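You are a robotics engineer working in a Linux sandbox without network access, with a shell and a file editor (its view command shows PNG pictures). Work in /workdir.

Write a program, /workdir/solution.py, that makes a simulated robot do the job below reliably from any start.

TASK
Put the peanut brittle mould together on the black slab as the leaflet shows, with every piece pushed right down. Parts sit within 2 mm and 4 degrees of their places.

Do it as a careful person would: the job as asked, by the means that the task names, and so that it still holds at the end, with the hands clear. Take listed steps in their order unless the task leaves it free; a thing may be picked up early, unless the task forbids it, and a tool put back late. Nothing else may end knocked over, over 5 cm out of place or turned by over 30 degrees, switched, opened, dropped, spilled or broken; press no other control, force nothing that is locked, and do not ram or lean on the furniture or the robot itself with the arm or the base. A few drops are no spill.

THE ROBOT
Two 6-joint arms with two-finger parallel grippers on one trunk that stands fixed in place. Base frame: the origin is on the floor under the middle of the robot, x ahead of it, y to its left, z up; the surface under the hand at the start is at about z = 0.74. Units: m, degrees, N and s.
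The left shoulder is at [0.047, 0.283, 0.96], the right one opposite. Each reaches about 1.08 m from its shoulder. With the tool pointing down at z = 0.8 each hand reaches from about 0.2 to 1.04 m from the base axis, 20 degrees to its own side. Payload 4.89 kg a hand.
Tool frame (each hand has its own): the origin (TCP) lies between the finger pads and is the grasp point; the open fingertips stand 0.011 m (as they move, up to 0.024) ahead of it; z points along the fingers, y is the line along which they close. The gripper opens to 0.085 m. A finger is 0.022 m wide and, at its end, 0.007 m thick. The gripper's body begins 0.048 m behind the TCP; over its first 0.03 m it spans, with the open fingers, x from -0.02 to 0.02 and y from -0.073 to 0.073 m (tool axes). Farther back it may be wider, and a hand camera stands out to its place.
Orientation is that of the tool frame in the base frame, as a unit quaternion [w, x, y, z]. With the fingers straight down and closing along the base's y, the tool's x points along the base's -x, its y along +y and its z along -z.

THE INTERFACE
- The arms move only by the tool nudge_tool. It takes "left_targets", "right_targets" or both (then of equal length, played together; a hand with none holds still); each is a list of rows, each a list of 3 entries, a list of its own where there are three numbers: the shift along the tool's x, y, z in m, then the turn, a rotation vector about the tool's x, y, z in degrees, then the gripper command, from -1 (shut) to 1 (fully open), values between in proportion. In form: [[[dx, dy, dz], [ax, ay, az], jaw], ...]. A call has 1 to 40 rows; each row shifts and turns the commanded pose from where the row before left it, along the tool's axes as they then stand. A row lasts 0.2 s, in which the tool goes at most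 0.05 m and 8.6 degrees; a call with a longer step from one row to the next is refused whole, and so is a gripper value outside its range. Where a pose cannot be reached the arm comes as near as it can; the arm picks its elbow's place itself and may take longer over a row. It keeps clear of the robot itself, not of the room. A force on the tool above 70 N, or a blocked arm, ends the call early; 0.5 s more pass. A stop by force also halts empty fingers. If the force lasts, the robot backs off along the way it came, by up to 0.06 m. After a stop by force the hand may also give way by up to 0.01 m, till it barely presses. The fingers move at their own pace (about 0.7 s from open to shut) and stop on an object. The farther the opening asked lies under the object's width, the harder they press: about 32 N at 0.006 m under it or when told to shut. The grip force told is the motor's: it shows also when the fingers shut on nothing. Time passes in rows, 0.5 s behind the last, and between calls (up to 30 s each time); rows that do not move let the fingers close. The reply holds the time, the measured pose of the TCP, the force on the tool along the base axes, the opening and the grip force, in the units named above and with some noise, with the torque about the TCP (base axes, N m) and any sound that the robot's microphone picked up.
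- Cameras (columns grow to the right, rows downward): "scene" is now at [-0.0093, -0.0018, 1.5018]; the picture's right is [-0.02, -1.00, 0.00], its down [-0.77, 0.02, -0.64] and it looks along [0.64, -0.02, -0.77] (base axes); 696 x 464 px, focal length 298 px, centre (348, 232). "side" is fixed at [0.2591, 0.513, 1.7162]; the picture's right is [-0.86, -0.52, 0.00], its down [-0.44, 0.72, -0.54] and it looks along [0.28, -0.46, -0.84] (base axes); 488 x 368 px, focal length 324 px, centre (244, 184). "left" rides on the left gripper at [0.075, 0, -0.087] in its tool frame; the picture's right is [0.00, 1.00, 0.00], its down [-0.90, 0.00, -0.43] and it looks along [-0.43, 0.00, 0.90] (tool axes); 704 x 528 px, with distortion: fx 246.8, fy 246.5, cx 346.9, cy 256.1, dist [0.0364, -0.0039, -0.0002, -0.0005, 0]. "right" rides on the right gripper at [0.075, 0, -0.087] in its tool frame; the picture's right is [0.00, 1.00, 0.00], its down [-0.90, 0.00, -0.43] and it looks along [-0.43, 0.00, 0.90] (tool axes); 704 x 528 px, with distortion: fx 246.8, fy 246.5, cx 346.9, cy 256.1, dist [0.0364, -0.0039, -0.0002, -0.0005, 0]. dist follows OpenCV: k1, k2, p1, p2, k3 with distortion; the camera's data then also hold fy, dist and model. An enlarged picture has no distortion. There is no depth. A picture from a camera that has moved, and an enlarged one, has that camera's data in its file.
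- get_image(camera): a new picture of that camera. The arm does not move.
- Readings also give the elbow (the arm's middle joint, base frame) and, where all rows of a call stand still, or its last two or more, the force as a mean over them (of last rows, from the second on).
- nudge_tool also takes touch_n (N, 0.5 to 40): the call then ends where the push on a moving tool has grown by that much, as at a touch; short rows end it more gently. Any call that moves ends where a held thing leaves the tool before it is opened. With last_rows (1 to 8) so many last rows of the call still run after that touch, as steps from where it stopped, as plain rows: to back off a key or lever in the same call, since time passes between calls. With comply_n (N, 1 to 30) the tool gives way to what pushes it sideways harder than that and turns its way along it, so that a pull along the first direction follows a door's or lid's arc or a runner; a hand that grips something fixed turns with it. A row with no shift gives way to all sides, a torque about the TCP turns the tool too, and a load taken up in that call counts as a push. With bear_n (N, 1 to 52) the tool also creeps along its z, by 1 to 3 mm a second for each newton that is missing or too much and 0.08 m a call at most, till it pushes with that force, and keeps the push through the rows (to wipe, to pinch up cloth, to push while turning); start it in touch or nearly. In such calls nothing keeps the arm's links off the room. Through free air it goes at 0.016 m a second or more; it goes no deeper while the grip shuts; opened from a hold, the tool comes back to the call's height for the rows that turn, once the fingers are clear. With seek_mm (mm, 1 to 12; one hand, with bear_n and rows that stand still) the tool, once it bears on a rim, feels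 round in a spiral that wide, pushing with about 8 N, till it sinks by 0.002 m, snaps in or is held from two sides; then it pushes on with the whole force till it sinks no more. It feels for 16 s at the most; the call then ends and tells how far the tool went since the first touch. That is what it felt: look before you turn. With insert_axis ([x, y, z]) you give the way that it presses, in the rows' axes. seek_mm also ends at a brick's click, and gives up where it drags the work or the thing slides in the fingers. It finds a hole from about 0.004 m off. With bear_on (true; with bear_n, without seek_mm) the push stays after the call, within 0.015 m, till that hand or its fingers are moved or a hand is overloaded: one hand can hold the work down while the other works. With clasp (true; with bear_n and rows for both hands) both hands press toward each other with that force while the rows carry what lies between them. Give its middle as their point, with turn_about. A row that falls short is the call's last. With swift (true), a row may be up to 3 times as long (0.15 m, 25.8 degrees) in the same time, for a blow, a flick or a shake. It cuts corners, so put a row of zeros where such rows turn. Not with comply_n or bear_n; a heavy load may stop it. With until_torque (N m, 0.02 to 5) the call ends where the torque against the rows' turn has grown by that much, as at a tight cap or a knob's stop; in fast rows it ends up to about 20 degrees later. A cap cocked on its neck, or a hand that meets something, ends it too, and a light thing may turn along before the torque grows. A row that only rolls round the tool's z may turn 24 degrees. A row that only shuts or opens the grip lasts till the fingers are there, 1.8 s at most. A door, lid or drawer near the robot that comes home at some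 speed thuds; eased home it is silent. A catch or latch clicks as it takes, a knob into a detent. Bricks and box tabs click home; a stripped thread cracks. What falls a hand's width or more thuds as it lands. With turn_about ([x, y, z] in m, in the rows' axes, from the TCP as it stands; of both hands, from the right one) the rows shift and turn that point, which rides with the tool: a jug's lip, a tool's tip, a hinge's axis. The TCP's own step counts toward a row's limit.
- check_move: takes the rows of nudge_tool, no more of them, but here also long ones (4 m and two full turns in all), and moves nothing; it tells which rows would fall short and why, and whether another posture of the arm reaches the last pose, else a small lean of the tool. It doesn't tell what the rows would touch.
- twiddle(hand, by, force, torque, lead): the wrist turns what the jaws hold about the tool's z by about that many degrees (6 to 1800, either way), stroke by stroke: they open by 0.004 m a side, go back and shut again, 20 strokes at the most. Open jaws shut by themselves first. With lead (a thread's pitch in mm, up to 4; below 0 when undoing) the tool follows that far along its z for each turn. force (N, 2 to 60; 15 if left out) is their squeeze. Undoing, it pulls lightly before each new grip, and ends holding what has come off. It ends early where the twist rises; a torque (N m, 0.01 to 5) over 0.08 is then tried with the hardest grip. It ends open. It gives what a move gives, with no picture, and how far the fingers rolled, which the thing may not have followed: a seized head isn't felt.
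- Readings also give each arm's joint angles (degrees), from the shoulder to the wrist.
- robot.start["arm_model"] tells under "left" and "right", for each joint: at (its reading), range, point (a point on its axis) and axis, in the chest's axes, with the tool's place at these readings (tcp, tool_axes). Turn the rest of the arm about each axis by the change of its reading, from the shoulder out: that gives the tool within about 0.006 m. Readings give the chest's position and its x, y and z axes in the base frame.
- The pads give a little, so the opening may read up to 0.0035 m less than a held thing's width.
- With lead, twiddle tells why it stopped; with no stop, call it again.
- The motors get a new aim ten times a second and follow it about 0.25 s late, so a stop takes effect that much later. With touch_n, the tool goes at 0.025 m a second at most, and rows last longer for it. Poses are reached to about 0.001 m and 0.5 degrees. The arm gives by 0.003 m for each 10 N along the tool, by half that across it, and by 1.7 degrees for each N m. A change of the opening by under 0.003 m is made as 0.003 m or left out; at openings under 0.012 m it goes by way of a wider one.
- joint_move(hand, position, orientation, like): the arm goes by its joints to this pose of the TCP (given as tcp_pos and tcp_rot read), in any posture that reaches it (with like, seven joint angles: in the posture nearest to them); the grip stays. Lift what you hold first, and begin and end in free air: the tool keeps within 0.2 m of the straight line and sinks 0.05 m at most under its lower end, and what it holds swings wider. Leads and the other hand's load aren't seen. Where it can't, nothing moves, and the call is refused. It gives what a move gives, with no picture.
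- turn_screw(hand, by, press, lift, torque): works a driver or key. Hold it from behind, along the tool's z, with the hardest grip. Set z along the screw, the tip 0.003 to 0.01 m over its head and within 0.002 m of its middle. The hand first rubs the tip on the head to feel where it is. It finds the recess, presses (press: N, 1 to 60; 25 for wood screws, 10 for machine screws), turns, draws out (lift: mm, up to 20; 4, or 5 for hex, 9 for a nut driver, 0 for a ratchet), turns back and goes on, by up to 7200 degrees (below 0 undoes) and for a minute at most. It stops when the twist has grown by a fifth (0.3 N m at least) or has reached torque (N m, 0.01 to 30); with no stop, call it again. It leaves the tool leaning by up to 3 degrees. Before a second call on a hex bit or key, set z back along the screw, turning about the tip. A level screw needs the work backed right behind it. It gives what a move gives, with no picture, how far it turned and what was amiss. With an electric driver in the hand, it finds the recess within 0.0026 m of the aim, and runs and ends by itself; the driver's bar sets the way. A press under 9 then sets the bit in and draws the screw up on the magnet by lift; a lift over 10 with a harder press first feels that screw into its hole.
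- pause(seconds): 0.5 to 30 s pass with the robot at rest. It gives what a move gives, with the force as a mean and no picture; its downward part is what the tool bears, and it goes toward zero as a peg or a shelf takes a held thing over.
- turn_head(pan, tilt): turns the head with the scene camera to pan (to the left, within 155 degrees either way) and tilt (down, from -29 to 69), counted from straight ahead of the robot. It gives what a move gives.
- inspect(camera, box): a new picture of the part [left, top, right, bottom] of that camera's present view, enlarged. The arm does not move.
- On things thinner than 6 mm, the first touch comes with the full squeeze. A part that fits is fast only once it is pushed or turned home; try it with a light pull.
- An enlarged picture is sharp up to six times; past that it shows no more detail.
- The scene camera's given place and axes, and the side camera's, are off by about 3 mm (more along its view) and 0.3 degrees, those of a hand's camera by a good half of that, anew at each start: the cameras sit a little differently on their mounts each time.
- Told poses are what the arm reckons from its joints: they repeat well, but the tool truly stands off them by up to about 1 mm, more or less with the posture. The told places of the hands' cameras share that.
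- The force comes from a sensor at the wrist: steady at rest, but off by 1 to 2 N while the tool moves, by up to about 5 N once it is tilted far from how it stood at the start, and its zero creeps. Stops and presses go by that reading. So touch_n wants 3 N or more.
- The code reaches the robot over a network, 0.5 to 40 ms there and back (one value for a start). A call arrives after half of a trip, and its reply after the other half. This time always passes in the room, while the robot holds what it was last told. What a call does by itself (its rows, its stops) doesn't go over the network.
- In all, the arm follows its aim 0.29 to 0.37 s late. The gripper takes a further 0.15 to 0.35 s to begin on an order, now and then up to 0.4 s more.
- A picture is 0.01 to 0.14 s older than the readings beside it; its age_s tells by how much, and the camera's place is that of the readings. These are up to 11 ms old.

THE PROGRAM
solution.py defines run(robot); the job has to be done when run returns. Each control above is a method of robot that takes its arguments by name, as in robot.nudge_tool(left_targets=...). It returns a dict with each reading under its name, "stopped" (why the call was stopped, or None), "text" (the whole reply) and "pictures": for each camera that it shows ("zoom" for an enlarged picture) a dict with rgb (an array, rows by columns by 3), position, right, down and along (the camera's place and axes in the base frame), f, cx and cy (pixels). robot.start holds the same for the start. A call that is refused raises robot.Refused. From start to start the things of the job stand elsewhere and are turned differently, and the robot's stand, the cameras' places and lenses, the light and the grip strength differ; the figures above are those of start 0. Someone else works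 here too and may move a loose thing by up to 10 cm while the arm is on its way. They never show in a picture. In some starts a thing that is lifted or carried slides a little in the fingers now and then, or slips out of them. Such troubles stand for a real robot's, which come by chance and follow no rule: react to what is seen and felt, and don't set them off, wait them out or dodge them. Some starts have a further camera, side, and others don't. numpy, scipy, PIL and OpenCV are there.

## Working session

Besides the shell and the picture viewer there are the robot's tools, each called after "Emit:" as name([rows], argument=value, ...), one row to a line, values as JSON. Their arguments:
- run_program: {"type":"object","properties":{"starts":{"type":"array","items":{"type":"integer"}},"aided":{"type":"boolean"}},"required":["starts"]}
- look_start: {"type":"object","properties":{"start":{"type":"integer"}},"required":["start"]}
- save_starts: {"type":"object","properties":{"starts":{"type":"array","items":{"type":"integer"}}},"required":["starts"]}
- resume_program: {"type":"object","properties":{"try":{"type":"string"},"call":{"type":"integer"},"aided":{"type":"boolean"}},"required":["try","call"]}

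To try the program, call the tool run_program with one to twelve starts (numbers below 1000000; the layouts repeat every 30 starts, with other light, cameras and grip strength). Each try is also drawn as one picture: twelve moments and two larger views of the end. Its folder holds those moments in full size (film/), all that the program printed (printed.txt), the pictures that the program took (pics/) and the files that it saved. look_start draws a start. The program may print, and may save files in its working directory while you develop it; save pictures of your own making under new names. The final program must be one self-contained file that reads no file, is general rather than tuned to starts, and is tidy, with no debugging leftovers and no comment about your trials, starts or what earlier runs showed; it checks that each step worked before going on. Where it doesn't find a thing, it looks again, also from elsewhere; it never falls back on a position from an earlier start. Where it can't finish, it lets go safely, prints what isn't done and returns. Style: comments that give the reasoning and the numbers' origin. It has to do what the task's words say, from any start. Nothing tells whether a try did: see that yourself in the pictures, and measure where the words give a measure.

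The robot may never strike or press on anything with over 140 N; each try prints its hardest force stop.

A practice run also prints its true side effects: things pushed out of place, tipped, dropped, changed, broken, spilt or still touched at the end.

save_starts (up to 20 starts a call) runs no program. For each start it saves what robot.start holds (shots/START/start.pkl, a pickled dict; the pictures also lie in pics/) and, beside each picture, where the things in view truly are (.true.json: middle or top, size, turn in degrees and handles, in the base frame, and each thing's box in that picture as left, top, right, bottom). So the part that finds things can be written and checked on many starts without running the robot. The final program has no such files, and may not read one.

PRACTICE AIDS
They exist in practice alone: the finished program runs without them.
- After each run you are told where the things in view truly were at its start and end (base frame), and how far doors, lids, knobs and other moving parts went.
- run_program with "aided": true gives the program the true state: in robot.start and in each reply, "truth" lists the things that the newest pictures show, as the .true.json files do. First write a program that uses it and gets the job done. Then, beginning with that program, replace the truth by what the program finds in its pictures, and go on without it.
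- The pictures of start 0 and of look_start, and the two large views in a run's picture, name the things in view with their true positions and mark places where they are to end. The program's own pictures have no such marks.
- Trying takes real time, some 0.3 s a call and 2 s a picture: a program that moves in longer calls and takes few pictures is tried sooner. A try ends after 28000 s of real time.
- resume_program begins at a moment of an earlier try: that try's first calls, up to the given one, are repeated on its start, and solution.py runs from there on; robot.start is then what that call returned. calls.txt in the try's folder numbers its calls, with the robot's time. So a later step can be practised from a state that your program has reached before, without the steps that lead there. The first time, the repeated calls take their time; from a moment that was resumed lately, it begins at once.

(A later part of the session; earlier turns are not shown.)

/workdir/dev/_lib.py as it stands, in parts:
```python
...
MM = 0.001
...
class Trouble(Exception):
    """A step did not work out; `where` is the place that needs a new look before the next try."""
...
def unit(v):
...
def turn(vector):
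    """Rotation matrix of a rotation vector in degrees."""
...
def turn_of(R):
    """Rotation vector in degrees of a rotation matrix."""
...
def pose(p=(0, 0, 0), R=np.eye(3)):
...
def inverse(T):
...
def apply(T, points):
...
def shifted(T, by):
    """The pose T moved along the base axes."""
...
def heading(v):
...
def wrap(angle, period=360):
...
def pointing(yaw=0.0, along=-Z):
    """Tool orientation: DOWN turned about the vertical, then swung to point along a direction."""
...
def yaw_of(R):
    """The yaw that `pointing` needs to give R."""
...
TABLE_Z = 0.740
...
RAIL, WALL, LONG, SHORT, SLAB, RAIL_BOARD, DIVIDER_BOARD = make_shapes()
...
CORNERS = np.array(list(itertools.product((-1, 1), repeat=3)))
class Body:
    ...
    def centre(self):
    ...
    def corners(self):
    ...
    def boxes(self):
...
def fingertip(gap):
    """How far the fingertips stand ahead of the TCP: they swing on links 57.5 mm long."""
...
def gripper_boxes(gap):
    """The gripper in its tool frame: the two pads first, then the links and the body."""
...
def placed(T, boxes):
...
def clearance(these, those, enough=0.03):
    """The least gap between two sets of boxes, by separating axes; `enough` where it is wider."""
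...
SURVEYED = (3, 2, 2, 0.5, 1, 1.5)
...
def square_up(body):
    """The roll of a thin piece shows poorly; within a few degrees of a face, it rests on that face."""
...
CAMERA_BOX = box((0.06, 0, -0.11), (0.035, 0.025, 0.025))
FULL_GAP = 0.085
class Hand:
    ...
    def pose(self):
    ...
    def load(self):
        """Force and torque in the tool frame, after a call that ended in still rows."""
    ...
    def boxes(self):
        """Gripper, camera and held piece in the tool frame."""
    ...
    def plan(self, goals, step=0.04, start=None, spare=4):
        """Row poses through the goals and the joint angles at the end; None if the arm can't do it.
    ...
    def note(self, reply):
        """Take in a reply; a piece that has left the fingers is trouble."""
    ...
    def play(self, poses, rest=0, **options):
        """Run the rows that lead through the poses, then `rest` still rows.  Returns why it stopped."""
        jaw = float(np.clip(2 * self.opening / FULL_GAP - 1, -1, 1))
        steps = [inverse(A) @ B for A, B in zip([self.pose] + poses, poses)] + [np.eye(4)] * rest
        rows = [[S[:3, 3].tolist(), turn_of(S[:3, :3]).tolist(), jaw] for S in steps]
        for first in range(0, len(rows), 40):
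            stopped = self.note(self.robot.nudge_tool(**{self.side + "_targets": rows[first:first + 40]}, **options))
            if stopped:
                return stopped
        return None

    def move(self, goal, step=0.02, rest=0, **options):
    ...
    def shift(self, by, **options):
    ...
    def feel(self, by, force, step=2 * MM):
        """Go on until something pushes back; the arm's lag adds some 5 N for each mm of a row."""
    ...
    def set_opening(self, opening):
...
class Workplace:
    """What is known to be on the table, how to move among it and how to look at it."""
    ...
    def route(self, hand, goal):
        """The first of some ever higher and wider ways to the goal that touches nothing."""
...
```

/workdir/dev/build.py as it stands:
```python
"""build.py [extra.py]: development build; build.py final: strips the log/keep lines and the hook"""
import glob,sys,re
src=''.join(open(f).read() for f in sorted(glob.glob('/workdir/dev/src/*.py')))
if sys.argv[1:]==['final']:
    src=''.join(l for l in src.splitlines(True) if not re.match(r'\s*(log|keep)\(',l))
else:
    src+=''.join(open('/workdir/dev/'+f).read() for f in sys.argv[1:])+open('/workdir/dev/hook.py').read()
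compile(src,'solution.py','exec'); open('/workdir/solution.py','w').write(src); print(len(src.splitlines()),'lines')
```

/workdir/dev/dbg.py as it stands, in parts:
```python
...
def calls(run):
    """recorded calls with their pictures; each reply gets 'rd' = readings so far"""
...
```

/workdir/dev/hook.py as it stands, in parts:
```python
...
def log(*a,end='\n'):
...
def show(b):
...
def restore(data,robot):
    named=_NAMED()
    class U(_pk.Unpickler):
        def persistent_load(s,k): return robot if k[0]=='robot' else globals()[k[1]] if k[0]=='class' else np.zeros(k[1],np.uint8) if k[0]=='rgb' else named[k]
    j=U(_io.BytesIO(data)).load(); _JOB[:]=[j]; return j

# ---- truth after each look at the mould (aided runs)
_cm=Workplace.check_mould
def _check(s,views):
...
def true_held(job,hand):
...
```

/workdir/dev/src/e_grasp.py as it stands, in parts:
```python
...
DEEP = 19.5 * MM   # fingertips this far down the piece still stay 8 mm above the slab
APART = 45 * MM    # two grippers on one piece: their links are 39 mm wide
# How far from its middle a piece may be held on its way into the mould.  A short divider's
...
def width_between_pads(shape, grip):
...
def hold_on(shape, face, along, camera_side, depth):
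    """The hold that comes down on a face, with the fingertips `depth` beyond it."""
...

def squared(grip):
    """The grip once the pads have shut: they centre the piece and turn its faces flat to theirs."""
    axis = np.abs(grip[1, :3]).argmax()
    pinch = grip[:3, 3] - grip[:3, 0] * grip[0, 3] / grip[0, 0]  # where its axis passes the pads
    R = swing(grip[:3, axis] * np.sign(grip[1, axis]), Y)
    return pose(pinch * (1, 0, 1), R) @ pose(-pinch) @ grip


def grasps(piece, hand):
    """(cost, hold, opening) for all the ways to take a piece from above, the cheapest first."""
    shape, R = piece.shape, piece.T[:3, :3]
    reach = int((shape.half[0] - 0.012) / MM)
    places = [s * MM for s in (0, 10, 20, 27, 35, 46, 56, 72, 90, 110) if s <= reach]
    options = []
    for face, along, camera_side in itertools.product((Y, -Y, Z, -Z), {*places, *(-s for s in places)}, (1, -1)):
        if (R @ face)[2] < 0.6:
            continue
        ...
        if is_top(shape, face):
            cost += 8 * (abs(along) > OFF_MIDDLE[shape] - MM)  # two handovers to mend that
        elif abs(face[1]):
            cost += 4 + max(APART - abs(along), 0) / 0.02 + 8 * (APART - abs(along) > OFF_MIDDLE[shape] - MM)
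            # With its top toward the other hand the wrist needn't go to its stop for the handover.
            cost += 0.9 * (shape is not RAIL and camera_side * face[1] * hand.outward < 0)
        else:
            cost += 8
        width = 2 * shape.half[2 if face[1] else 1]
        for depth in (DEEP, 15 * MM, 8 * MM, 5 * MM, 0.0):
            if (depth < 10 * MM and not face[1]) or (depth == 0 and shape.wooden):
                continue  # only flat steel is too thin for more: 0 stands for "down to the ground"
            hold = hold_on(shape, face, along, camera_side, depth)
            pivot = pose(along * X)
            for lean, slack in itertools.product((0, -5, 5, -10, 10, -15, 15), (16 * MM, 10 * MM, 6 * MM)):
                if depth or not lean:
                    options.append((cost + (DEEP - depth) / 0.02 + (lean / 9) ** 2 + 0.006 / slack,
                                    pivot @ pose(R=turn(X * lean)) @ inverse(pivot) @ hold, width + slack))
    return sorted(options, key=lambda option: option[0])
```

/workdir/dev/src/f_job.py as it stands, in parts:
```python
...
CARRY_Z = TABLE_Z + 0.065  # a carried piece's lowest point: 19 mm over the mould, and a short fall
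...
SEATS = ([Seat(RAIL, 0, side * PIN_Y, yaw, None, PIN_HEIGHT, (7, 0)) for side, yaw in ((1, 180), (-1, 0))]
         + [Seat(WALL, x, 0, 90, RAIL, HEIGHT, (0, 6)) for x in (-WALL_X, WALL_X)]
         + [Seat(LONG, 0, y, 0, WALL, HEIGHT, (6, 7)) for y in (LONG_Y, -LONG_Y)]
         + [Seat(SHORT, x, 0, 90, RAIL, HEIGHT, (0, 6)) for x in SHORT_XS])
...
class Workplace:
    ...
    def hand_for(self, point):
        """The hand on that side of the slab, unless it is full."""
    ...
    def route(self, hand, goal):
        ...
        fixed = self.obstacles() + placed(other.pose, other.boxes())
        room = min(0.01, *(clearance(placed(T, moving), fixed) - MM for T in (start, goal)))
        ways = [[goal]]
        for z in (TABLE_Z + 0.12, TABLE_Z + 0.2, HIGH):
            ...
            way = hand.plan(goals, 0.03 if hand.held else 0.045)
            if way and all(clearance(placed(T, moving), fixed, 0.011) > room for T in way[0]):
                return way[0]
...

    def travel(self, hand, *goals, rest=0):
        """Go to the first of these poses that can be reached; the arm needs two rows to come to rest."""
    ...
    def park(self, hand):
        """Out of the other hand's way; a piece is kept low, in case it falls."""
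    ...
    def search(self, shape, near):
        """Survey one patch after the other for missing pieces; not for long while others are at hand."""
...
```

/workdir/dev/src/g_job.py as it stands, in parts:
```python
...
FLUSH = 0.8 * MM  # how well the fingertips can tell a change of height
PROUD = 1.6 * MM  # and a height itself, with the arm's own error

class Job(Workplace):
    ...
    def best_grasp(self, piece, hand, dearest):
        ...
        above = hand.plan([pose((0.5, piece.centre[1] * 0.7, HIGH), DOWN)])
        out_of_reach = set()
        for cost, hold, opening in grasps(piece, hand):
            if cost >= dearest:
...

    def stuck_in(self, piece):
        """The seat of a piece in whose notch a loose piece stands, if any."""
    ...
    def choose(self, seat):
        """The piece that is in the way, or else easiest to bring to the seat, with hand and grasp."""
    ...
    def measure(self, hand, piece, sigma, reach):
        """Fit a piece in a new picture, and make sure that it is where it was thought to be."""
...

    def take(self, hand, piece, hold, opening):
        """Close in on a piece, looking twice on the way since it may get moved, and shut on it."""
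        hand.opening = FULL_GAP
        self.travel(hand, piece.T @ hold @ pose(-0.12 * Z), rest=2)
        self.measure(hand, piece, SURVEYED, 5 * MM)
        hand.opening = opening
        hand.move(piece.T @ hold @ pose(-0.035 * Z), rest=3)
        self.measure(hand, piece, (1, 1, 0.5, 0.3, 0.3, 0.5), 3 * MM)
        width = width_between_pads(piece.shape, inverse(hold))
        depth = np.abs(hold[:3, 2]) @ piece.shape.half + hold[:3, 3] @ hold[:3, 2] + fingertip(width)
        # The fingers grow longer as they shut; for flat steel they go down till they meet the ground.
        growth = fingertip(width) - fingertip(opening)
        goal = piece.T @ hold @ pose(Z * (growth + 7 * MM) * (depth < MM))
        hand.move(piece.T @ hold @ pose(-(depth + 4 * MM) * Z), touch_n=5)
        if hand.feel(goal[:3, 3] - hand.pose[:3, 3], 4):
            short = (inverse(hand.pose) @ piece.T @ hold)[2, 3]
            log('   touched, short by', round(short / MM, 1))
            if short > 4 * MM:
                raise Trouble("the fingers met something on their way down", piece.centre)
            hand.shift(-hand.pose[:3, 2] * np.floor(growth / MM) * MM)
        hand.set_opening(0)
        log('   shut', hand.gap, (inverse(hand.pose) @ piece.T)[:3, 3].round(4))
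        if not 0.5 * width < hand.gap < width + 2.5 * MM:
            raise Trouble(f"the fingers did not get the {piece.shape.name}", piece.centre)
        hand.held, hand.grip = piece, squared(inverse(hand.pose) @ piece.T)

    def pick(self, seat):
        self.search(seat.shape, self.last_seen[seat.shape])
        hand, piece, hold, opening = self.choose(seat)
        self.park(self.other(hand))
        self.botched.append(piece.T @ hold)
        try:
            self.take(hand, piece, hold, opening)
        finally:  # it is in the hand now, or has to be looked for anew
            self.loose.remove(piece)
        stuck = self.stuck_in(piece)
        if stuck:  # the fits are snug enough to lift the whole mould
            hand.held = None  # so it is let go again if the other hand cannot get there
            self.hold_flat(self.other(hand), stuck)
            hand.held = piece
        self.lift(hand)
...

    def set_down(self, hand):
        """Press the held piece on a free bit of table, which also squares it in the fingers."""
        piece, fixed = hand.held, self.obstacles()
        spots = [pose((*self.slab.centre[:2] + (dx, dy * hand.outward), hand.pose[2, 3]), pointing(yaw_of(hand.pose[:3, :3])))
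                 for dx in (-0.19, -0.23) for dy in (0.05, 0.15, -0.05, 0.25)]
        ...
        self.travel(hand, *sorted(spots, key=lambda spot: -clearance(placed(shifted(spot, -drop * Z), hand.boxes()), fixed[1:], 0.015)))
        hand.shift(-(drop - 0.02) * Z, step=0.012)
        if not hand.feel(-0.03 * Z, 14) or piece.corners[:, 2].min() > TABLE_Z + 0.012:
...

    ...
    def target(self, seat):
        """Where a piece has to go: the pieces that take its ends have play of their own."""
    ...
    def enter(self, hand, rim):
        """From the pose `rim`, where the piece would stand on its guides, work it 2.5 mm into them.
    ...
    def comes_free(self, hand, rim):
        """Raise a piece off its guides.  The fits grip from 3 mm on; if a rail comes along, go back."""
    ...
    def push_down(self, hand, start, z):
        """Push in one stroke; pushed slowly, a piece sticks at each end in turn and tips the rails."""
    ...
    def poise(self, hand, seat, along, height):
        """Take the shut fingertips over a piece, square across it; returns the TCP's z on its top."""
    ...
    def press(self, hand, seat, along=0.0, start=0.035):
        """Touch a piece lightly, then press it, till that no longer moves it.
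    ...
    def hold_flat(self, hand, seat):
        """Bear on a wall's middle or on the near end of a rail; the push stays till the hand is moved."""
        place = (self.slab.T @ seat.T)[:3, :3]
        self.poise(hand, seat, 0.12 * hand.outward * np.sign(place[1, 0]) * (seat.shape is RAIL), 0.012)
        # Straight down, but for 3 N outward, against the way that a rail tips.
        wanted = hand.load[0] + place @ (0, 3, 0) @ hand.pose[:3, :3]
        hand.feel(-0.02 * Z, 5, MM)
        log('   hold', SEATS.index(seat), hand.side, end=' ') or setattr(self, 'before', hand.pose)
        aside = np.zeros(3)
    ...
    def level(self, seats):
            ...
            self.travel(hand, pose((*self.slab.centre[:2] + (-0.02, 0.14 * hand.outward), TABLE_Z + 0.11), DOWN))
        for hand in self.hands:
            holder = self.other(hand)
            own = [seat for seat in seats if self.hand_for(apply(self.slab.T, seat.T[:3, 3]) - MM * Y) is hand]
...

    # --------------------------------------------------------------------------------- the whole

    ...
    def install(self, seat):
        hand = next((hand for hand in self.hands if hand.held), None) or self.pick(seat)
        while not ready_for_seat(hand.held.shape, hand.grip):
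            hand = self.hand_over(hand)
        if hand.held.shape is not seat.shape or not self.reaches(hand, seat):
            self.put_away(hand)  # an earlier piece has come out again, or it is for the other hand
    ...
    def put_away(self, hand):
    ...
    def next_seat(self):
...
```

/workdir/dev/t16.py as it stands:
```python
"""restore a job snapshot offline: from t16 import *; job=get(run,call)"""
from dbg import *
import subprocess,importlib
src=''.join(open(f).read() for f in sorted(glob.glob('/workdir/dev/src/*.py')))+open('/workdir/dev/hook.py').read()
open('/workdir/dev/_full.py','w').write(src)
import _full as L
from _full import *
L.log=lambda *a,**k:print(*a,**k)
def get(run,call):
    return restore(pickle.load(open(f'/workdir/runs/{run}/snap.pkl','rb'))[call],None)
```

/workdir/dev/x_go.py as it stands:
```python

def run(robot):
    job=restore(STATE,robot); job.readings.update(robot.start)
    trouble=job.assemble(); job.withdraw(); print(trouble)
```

```bash
cd /workdir/dev; python3 - <<'E'
s=open('hook.py').read()
s=s.replace("_JOB[:]=[j]; return j","_JOB[:]=[j]\n    for h in j.hands:\n        if not hasattr(h.chain,'y_limit'): h.chain.y_limit=h.y_limit+0.008\n    return j")
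open('hook.py','w').write(s)
E
cat > a_tmp.py <<'E'
from t16 import *
j=get('041_start12',327); l,r=j.hands
print(yaw_of(l.pose[:3,:3]),yaw_of(r.pose[:3,:3]))
A,B=placed(l.pose,gripper_boxes(0)+[CAMERA_BOX]),placed(r.pose,gripper_boxes(0.003)+[CAMERA_BOX])
print(clearance(A,B),clearance(A[-1:],B[-1:]),clearance(A[-1:],B[:-1]),clearance(A[:-1],B[-1:]))
j=get('041_start17',len(pickle.load(open('/workdir/runs/041_start17/calls.pkl','rb')))-40)
import pickle
S=pickle.load(open('/workdir/runs/041_start17/snap.pkl','rb')); m=[]
for n in S:
    j=restore(S[n],None); l,r=j.hands
    m.append((round(clearance(placed(l.pose,gripper_boxes(l.gap)+[CAMERA_BOX]),placed(r.pose,gripper_boxes(r.gap)+[CAMERA_BOX]),0.1),3),n))
print(sorted(m)[:30])
E
python3 a_tmp.py
```

```text
-78.7159138428093 -84.8096008016819
-0.01980143913925731 0.03 0.03 -0.01980143913925731
[(np.float64(0.016), 142), (np.float64(0.016), 143), (np.float64(0.016), 144), (np.float64(0.019), 141), (np.float64(0.022), 139), (np.float64(0.022), 140), (np.float64(0.026), 487), (np.float64(0.026), 488), (np.float64(0.026), 489), (np.float64(0.026), 491), (np.float64(0.026), 492), (np.float64(0.026), 493), (np.float64(0.026), 494), (np.float64(0.027), 490), (np.float64(0.027), 521), (np.float64(0.027), 522), (np.float64(0.027), 523), (np.float64(0.027), 524), (np.float64(0.045), 145), (np.float64(0.054), 460), (np.float64(0.054), 497), (np.float64(0.054), 499), (np.float64(0.054), 500), (np.float64(0.054), 501), (np.float64(0.054), 526), (np.float64(0.054), 527), (np.float64(0.055), 454), (np.float64(0.055), 457), (np.float64(0.055), 496), (np.float64(0.056), 453)]
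```

```bash
cd /workdir/dev; cat > ed.py <<'E'
def sub(f,a,b,n=1):
    s=open('/workdir/dev/src/'+f).read(); assert s.count(a)>=1,(f,a); open('/workdir/dev/src/'+f,'w').write(s.replace(a,b,n))
def between(f,a,b,new):
    """replace from the start of a up to (not including) b"""
    s=open('/workdir/dev/src/'+f).read(); i=s.index(a); j=s.index(b,i); open('/workdir/dev/src/'+f,'w').write(s[:i]+new+s[j:])
E
python3 - <<'E'
from ed import *
sub('f_job.py','''        room = min(0.01, *(clearance(placed(T, moving), fixed) - MM for T in (start, goal)))
''','''        rooms = [clearance(placed(T, moving), fixed) for T in (start, goal)]
        if rooms[1] < 0:
            return None
''')
sub('f_job.py','''fixed, 0.011) > room for T in way[0]):''','''fixed, 0.012) > min(0.011, *rooms) - MM for T in way[0]):''')

between('e_grasp.py','        width = 2 * shape.half[2 if face[1] else 1]','    return sorted(options','''        width, pivot = 2 * shape.half[2 if face[1] else 1], pose(along * X)
        # Wood is turned square by the pads, so the hand may lean; a rack would jam, and come along.
        leans = (0, -5, 5, -10, 10, -15, 15) if shape.wooden and not racked else (0,)
        depths = (DEEP, 15 * MM) + (8 * MM, 5 * MM) * int(abs(face[1]))
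        holds = [((DEEP - depth) / 0.02 + (lean / 9) ** 2, hold_on(shape, face, along, camera_side, depth), lean)
                 for depth in depths for lean in leans]
        if face[1] and (R @ face)[2] > 0.71:  # straight down to the ground, however it is tilted
            up = unit(R[2] * (0, 1, 1))
            hold = hold_on(shape, up, along, camera_side, 2 * np.abs(up) @ shape.half - GROUND)
            holds.append((1 + 6 * askew(hold), hold, 0))
        for (extra, hold, lean), slack in itertools.product(holds, (16 * MM, 10 * MM, 6 * MM)):
            options.append((cost + extra + 0.006 / slack, pivot @ pose(R=turn(X * lean)) @ inverse(pivot) @ hold, width + slack))
''')
sub('e_grasp.py','def grasps(piece, hand):','def grasps(piece, hand, racked):')
sub('e_grasp.py','''APART = 45''','''GROUND = 3 * MM    # fingertips planned this close over a piece's lowest edge feel their way down
APART = 45''')
sub('e_grasp.py','''def squared(grip):''','''def askew(hold):
    """Whether the pads meet the piece's faces at over 8 degrees."""
    return np.abs(hold[:3, 1]).max() < 0.99


def squared(grip):''')

sub('g_job.py','''        out_of_reach = set()
        for cost, hold, opening in grasps(piece, hand):''','''        racked = any(clearance(piece.boxes(), board.boxes()[1:]) < 2 * MM for board in self.boards.values())
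        out_of_reach = set()
        for cost, hold, opening in grasps(piece, hand, racked or self.stuck_in(piece)):''')

between('g_job.py','    def take(self','    def set_down','''    def take(self, hand, piece, hold, opening):
        """Close in on a piece, looking twice on the way since it may get moved, and shut on it.

        Returns the hand's load from before it touched the piece.
        """
        hand.opening = FULL_GAP
        self.travel(hand, piece.T @ hold @ pose(-0.12 * Z), rest=2)
        self.measure(hand, piece, SURVEYED, 5 * MM)
        hand.opening = opening
        hand.move(piece.T @ hold @ pose(-0.035 * Z), rest=3)
        unloaded = hand.load
        self.measure(hand, piece, (1, 1, 0.5, 0.3, 0.3, 0.5), 3 * MM)
        square_up(piece)  # drawn out aslant, it would shove its rack
        width = width_between_pads(piece.shape, inverse(hold))
        half, tips = np.abs(hold[:3, 2]) @ piece.shape.half, hold[:3, 3] @ hold[:3, 2] + fingertip(width)
        # The fingers grow longer as they shut, so where they meet the ground they go back by that much.
        growth = fingertip(width) - fingertip(opening)
        to_ground = half - tips < GROUND + MM / 2 and not self.other(hand).held
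        goal = piece.T @ hold @ pose(Z * (growth + GROUND + 4 * MM) * to_ground)
        hand.move(piece.T @ hold @ pose(-(half + tips + 4 * MM) * Z), touch_n=5)
        if hand.feel(goal[:3, 3] - hand.pose[:3, 3], 4, MM if to_ground else 2 * MM):
            short = (inverse(hand.pose) @ piece.T @ hold)[2, 3]
            log('   touched, short by', round(short / MM, 1))
            if short > 4 * MM:
                raise Trouble("the fingers met something on their way down", piece.centre)
            hand.shift(-hand.pose[:3, 2] * np.floor(growth / MM) * MM)
        hand.set_opening(0)
        log('   shut', hand.gap, (inverse(hand.pose) @ piece.T)[:3, 3].round(4))
        if not 0.5 * width < hand.gap < width + 2.5 * MM:
            raise Trouble(f"the fingers did not get the {piece.shape.name}", piece.centre)
        hand.held, hand.grip = piece, squared(inverse(hand.pose) @ piece.T)
        return unloaded

    def pick(self, seat):
        """Lift a piece for the seat; returns the hand, or None if it only has been laid out better."""
        self.search(seat.shape, self.last_seen[seat.shape])
        hand, piece, hold, opening = self.choose(seat)
        other = self.other(hand)
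        self.park(other)
        self.botched.append(piece.T @ hold)
        try:
            unloaded = self.take(hand, piece, hold, opening)
        finally:  # it is in the hand now, or has to be looked for anew
            self.loose.remove(piece)
        stuck = self.stuck_in(piece)
        if stuck:  # the fits are snug enough to lift the whole mould
            hand.held = None  # so it is let go again if the other hand cannot get there
            self.hold_flat(other, stuck)
            hand.held = piece
        low = hand.pose
        self.botched.pop()  # a slip from here on is no fault of the grasp
        blocked = self.lift(hand, rest=2)
        log('   weight', (hand.load - unloaded)[0].round(1))
        if blocked or (hand.load - unloaded)[0, 2] > 3:  # the heaviest piece weighs 1.5 N, a board 2.9
            self.botched.append(low)
            hand.move(low, step=0.012, touch_n=10)
            hand.held = None
            raise Trouble(f"the {piece.shape.name} does not come free", piece.centre)
        if stuck:
            other.shift(RELEASE * Z)
        if askew(hold) and not piece.shape.wooden:  # thin edges keep any tilt; on the table it lies flat
            self.put_away(hand)
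            return None
        return hand

    def lift(self, hand, rest=0):
        return hand.shift(max(CARRY_Z - hand.held.corners[:, 2].min(), 0.02) * Z, step=0.012, rest=rest)

''')
sub('g_job.py','''        hand = next((hand for hand in self.hands if hand.held), None) or self.pick(seat)
''','''        hand = next((hand for hand in self.hands if hand.held), None) or self.pick(seat)
        if hand is None:
            return
''')
sub('g_job.py','''PROUD = 1.6''','''RELEASE = 0.045  # a lasting push leaves the commanded pose some 25 mm under the hand
PROUD = 1.6''')
sub('g_job.py','''        self.poise(hand, seat, 0.12 * hand.outward''','''        top = self.poise(hand, seat, 0.12 * hand.outward''')
sub('g_job.py','''        hand.feel(-0.02 * Z, 5, MM)
        log('   hold\'''','''        if not hand.feel(-0.02 * Z, 5, MM) or abs(hand.pose[2, 3] - top) > 6 * MM:
            raise Trouble(f"the {seat.shape.name} is not where it should be", self.slab.centre)
        log('   hold\'''')
between('g_job.py','''        for hand in self.hands:
            holder = self.other(hand)''','''    # --------------------------------------------------------------------------------- the whole''','''        own = {hand: [seat for seat in seats if self.hand_for(apply(self.slab.T, seat.T[:3, 3]) - MM * Y) is hand]
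               for hand in self.hands}
        turns, calm = [(hand, rail) for hand in self.hands if own[hand] for rail in SEATS[:2]], 0
        for hand, rail in turns * 4:
            self.hold_flat(self.other(hand), rail)
            firsts, lasts = np.transpose([self.press(hand, seat, start=0.014) for seat in own[hand]])
            self.other(hand).shift(RELEASE * Z)
            # Whatever has moved may have upset the rest, so all other turns have to follow it in peace.
            calm = 0 if max(lasts) > PROUD else 1 if max(firsts - lasts) > FLUSH else calm + 1
            if calm == len(turns):
                return
        raise Trouble("the pieces do not stay down", self.slab.centre)

''')
between('g_job.py','''        spots = [pose((*self.slab''','''        hand.shift(-(drop - 0.02)''','''        along_slab = wrap(heading(self.slab.T[:3, 0]), 180)
        spots = [pose((*self.slab.centre[:2] + (dx, dy * hand.outward), hand.pose[2, 3]), pointing(yaw))
                 for yaw in (yaw_of(hand.pose[:3, :3]), along_slab, along_slab - np.copysign(180, along_slab))
                 for dx in (-0.19, -0.23) for dy in (0.05, 0.15, -0.05, 0.25)]
        drop = apply(spots[0] @ hand.grip, CORNERS * piece.shape.half)[:, 2].min() - TABLE_Z
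        self.travel(hand, *sorted(spots, key=lambda spot: -clearance(placed(shifted(spot, -drop * Z), hand.boxes()), fixed[1:], 0.02)))
''')
E
grep -n "self.lift(" src/g_job.py; python3 build.py
```

```text
138:        blocked = self.lift(hand, rest=2)
480:                self.lift(hand)
490:            self.lift(holder)
530:                    self.lift(hand)
1925 lines
```

```bash
cd /workdir/dev; python3 - <<'E'
from ed import *
between('e_grasp.py','def askew','def squared','''def askew(shape, hold):
    """Whether the pads may fail to turn the piece square: thin edges at over 8 degrees, wood at over 16."""
    return np.abs(hold[:3, 1]).max() < (0.96 if shape.wooden else 0.99)


''')
sub('e_grasp.py','askew(hold), hold','askew(shape, hold), hold')
sub('g_job.py','if askew(hold) and not piece.shape.wooden:  # thin edges keep any tilt; on the table it lies flat','if askew(piece.shape, hold):  # laid on the table, it settles on a face')
sub('g_job.py','''            self.lift(holder)
        if np''','''            self.lift(holder)
        elif holder:
            self.put_away(holder)
            holder = None
        if np''')
E
python3 embed.py 041_start8 418; python3 build.py x_state.py x_go.py; cat > a_tmp.py <<'E'
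from t16 import *
j=get('041_start8',418); print([show(p) for p in j.loose])
t=time.time(); j.choose(j.next_seat()); print(time.time()-t)
E
python3 a_tmp.py
```

```text
1936 lines
['short divider [ 647.  -133.4  757.1] yaw    0.13 pitch  0.03 roll -65.24']
choose right short divider [ 647.  -133.4  757.1] yaw    0.13 pitch  0.03 roll -65.24 cost 53.9 hold [ 35. -18.   8.] [ 0.    0.91 -0.42] 0.044
0.5642216205596924
```

Emit:
resume_program(try="041_start8", call=418, aided=true)

```text
start 8: the program ran to its end; ended at 1336 s after 171 calls; force stops 1, the hardest at 70 N; side effects: none; picture: runs/042_start8/film.png
truly, at the start (base frame, m): stone slab middle [0.597, 0.091, 0.759], turned -90.0 degrees; grooved rail middle [0.709, 0.464, 0.764], turned -173.0 degrees; grooved rail middle [0.652, 0.402, 0.764], turned 180.0 degrees; long divider middle [0.651, 0.354, 0.764], turned 0.0 degrees; long divider middle [0.651, 0.31, 0.764], turned 0.0 degrees; end wall middle [0.616, -0.44, 0.754], turned -158.0 degrees; end wall middle [0.653, -0.355, 0.764], turned 0.0 degrees; short divider middle [0.652, -0.116, 0.764], turned 0.0 degrees; short divider middle [0.652, -0.155, 0.764], turned 0.0 degrees; short divider middle [0.653, -0.194, 0.764], turned 0.0 degrees; short divider middle [0.653, -0.233, 0.764], turned 0.0 degrees; short divider middle [0.653, -0.272, 0.764], turned 0.0 degrees; rail board middle [0.651, 0.384, 0.75], turned -90.0 degrees; divider board middle [0.653, -0.236, 0.75], turned -90.0 degrees; leaflet middle [0.92, 0.097, 0.873], turned -91.0 degrees
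truly, at the end (base frame, m): stone slab middle [0.599, 0.092, 0.759], turned -90.0 degrees; grooved rail middle [0.526, 0.092, 0.772], turned 90.0 degrees; grooved rail middle [0.672, 0.092, 0.772], turned -90.0 degrees; long divider middle [0.578, 0.092, 0.772], turned 90.0 degrees; long divider middle [0.62, 0.092, 0.772], turned 90.0 degrees; end wall middle [0.599, -0.016, 0.772], turned -180.0 degrees; end wall middle [0.599, 0.2, 0.772], turned 0.0 degrees; short divider middle [0.6, 0.162, 0.772], turned 0.0 degrees; short divider middle [0.6, 0.022, 0.772], turned 0.0 degrees; short divider middle [0.6, 0.127, 0.772], turned 0.0 degrees; short divider middle [0.6, 0.092, 0.772], turned 0.0 degrees; short divider middle [0.6, 0.057, 0.772], turned 0.0 degrees; napkin middle [0.407, -0.629, 0.755], its own corners [[0.432, -0.604, 0.74], [0.476, -0.664, 0.759], [0.419, -0.76, 0.741], [0.295, -0.539, 0.741]], 38% lying open; rail board middle [0.652, 0.384, 0.75], turned -91.0 degrees; divider board middle [0.653, -0.235, 0.75], turned -90.0 degrees
None
```

```bash
cd /workdir; cut -c1-170 runs/042_start8/log.txt | grep -v "pressed" | head -60; grep -c pressed runs/042_start8/log.txt
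```

```text
[0] choose right short divider [ 647.  -133.4  757.1] yaw    0.13 pitch  0.03 roll -65.24 cost 53.9 hold [ 35. -18.   8.] [ 0.    0.91 -0.42] 0.044
[2]    measure [2] short divider [ 646.9 -133.5  756.8] yaw    0.11 pitch  0.12 roll -65.23 moved [-0.1  0.2 -0.2] [0.57 0.65 0.95]
[4]    measure [4] short divider [ 647.  -133.3  756.3] yaw    0.15 pitch  0.07 roll -65.23 moved [ 0.1  0.5 -0. ] [0.57 0.6  0.95]
[6]    touched, short by -4.4
[8]    shut 0.0031 [0.0354 0.0001 0.018 ]
[8] TROUBLE the fingers did not get the short divider
[17]    found short divider [ 646.5 -133.   765.1] yaw   -0.37 pitch  0.35 roll   0.34 6.7
[17] choose right short divider [ 646.5 -133.   765.1] yaw   -0.37 pitch  0.35 roll   0.34 cost 37.7 hold [ 0.  0. 19.] [ 0.  0. -1.] 0.019
[19]    measure [19] short divider [ 646.6 -133.2  766.6] yaw   -0.44 pitch  0.98 roll   0.34 moved [ 0.1 -0.1  1.5] [0.83 0.48 0.95]
[21]    measure [21] short divider [ 647.4 -133.   766.7] yaw   -0.48 pitch  1.02 roll   0.21 moved [0.9 0.2 0.1] [0.8  0.59 0.95]
[24]    shut 0.0029 [-0.0004 -0.0007  0.0195]
[25]    weight [ 0.2 -0.1  1.2]
[27]    line up: arm [ 0.43  1.34 -0.23] [-0.16 -0.18  0.03] met 0.6
[27]       in hand [-0.75 -0.09  0.39] [-0.   -0.01 -0.19] [0.73 0.47]
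[29]    landed [  0.    5.7 -31.4] [-0.16 -0.39  0.09] true [28, 56] 
[33]    enter [-0.1  0.2  2.4] [-0.1  0.1 -0.2] -0.8 true [26, 54] 
[34]    pushed to -0.1 [-1.4, -0.9, 8.7] true [0, 28] 
[44]    hold 0 right [47] sank 0.3 [ -0.1  -0.7 -44.8] 2
[62]    hold 1 right [65] sank 0.2 [  5.1  -1.1 -45.5] 2
[80]    hold 0 left [81] sank 0.3 [  3.4   1.6 -33.1] 0
[103]    hold 1 left [106] sank 0.1 [  1.6   0.  -45.2] 2
[125]    hold 0 right [128] sank 0.2 [  2.    0.1 -44.5] 2
[143]    hold 1 right [146] sank 0.1 [  3.2  -0.3 -44.4] 2
[162] mould [0.84 0.86] r(0.9 0.0|0.69) r(0.3 0.0|0.81) e(0.3 0.0|0.71) e(0.6 0.0|0.58) l(1.2 0.0|0.59) l(0.8 0.0|0.62) s(0.6 0.0|0.64) s(0.5 0.0|0.70) s(0.3 0.0|0.52) s(
[162]    TRUE [0.599, 0.092] r0(-0 -0 0 t0) r1(0 -0 0 t0) e2(1 -0 0 t0) e3(-1 0 0 t2) l4(-0 -0 0 t1) l5(0 -0 0 t0) s6(-0 1 0 t0) s7(-0 1 0 t0) s8(-0 1 0 t0) s9(-0 1 0 t1)
[164] slab slab          [599.3  91.8 749. ] yaw  -90.07 pitch -0.00 roll  -0.00 [0.85 0.71]
[170] mould [0.8  0.82] r(0.6 0.0|0.68) r(0.2 0.0|0.75) e(0.3 0.0|0.71) e(0.8 0.0|0.60) l(0.9 0.0|0.55) l(0.9 0.0|0.63) s(0.9 0.0|0.63) s(0.6 0.0|0.65) s(0.4 0.0|0.57) s(
[170]    TRUE [0.599, 0.092] r0(-0 -0 0 t0) r1(0 -0 0 t0) e2(1 -0 0 t0) e3(-1 0 0 t2) l4(-0 -0 0 t1) l5(0 -0 0 t0) s6(-0 1 0 t0) s7(-0 1 0 t0) s8(-0 1 0 t0) s9(-0 1 0 t1)
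[171] real 1240 cpu 7 sim 1335.5
22
```

```bash
cd /workdir/dev; python3 - <<'E'
from ed import *
between('g_job.py','''        # A long divider has notches of its own.''','''        piece.T, hand.held = self.target(seat), None''','''        # A long divider has two fits to find, one at a time: beside the walls' slots its notches are
        # felt onto the walls, then beside its notches its plain edge is felt into the slots.
        for offset in (seat.beside * Y, seat.beside * X) if piece.shape is LONG else (0 * X,):
            if offset[0]:  # moved across while astride the walls, it would drag them along
                hand.shift(5 * MM * Z)
            rim = down @ pose(offset - seat.rim * Z)
            aside = self.enter(hand, rim) if landed else None
            if aside is None and self.comes_free(hand, rim):
                raise Trouble(f"the {piece.shape.name} does not go in", self.slab.centre)
            felt = (inverse(down) @ hand.pose)[:3, 3] * (1, 1, 0) + (0 if aside is None else aside)
            down = down @ pose(felt * (offset == 0))
        if piece.shape is LONG:
            hand.move(pose((*down[:2, 3], hand.pose[2, 3]), hand.pose[:3, :3]), step=4 * MM, rest=2)
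            log('   astride', ((inverse(down) @ hand.pose)[:3, 3] / MM).round(1), hand.readings[hand.side + '_wrist_force'], true_held(self, hand))
        self.push_down(hand, down)
''')
between('g_job.py','    def push_down','''        for width in (2, 3, 4):''','''    def push_down(self, hand, down):
        """Push in one stroke; pushed slowly, a piece sticks at each end in turn and tips the rails."""
        # The 4 mm beyond the seat make some 13 N in the arm's give; at 18 N it would slide in the fingers.
        z, start = down[2, 3], pose((*down[:2, 3], hand.pose[2, 3]), hand.pose[:3, :3])
        hand.play([shifted(start, Z * (z - 4 * MM - start[2, 3]) * part) for part in (0.5, 1)], rest=1)
''')
E
sed -n '/def insert/,/pressing down/p' src/g_job.py
cat > x_drop.py <<'E'

# ---- test only: let go of each piece once, somewhere on its way
_tv=Workplace.travel
_dropped=set()
def _travel(s,hand,*goals,rest=0):
    seat=s.next_seat()
    if not hasattr(_travel,'rng'): _travel.rng=np.random.default_rng(int(s.slab.centre[0]*1e4)+globals().get('SEED',0))
    if hand.held and seat not in _dropped and SEATS.index(seat) in globals().get('DROP',range(11)):
        _dropped.add(seat)
        way=hand.plan([goals[0]]) and s.route(hand,goals[0])
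        if way:
            k=int(_travel.rng.uniform(0,1)*len(way)); way=way+[way[-1]]*4
            steps=[inverse(A)@B for A,B in zip([hand.pose]+way,way)]
            jaw=2*(hand.gap+0.006)/FULL_GAP-1
            rows=[[S[:3,3].tolist(),turn_of(S[:3,:3]).tolist(),jaw if i>=k-2 else -1] for i,S in enumerate(steps)][:k+4][:40]
            log('   DROP at row',k,'of',len(way)-4)
            piece,hand.held=hand.held,None
            hand.note(s.robot.nudge_tool(**{hand.side+'_targets':rows})); hand.set_opening(0)
            piece.T=hand.pose@hand.grip
            T=s.robot.calls[-1][2].get('truth',[])
            log('   FELL',*[(t['centre'],t['tilt'],t['yaw']) for t in T if t['name'].endswith(piece.shape.name) and (t['tilt']%180>5 or abs(t['centre'][2]-.764)>.003 and abs(t['centre'][2]-.772)>.001)])
            raise Trouble('dropped on purpose',piece.centre)
    return _tv(s,hand,*goals,rest=rest)
Workplace.travel=_travel
E
python3 build.py x_drop.py
```

```text
    def insert(self, hand, seat):
        """Feel the held piece into its guides, push it down and let go of it."""
        piece, down = hand.held, self.line_up(hand, seat)
        # First it is stood beside its guides.  That squares it in the fingers and tells its height.
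        hand.move(down @ pose(seat.beside - (seat.rim + 8 * MM) * Z), step=4 * MM, touch_n=6)
        landed = hand.feel(-0.017 * Z, 9, MM)
        log('   landed', ((inverse(down) @ hand.pose)[:3, 3] / MM).round(1), turn_of((inverse(down) @ hand.pose)[:3, :3]).round(2), true_held(self, hand))
        if landed:
            down = pose((*down[:2, 3], hand.pose[2, 3] - seat.rim), hand.pose[:3, :3])
            hand.shift(2 * MM * Z)
        # A long divider has two fits to find, one at a time: beside the walls' slots its notches are
        # felt onto the walls, then beside its notches its plain edge is felt into the slots.
        for offset in (seat.beside * Y, seat.beside * X) if piece.shape is LONG else (0 * X,):
            if offset[0]:  # moved across while astride the walls, it would drag them along
                hand.shift(5 * MM * Z)
            rim = down @ pose(offset - seat.rim * Z)
            aside = self.enter(hand, rim) if landed else None
            if aside is None and self.comes_free(hand, rim):
                raise Trouble(f"the {piece.shape.name} does not go in", self.slab.centre)
            felt = (inverse(down) @ hand.pose)[:3, 3] * (1, 1, 0) + (0 if aside is None else aside)
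            down = down @ pose(felt * (offset == 0))
        if piece.shape is LONG:
            hand.move(pose((*down[:2, 3], hand.pose[2, 3]), hand.pose[:3, :3]), step=4 * MM, rest=2)
            log('   astride', ((inverse(down) @ hand.pose)[:3, 3] / MM).round(1), hand.readings[hand.side + '_wrist_force'], true_held(self, hand))
        self.push_down(hand, down)
        piece.T, hand.held = self.target(seat), None
        self.seated[seat] = piece
        hand.set_opening(hand.gap + 0.013)
        hand.shift(0.045 * Z)

    # ----------------------------------------------------------------------------- pressing down
1952 lines
```

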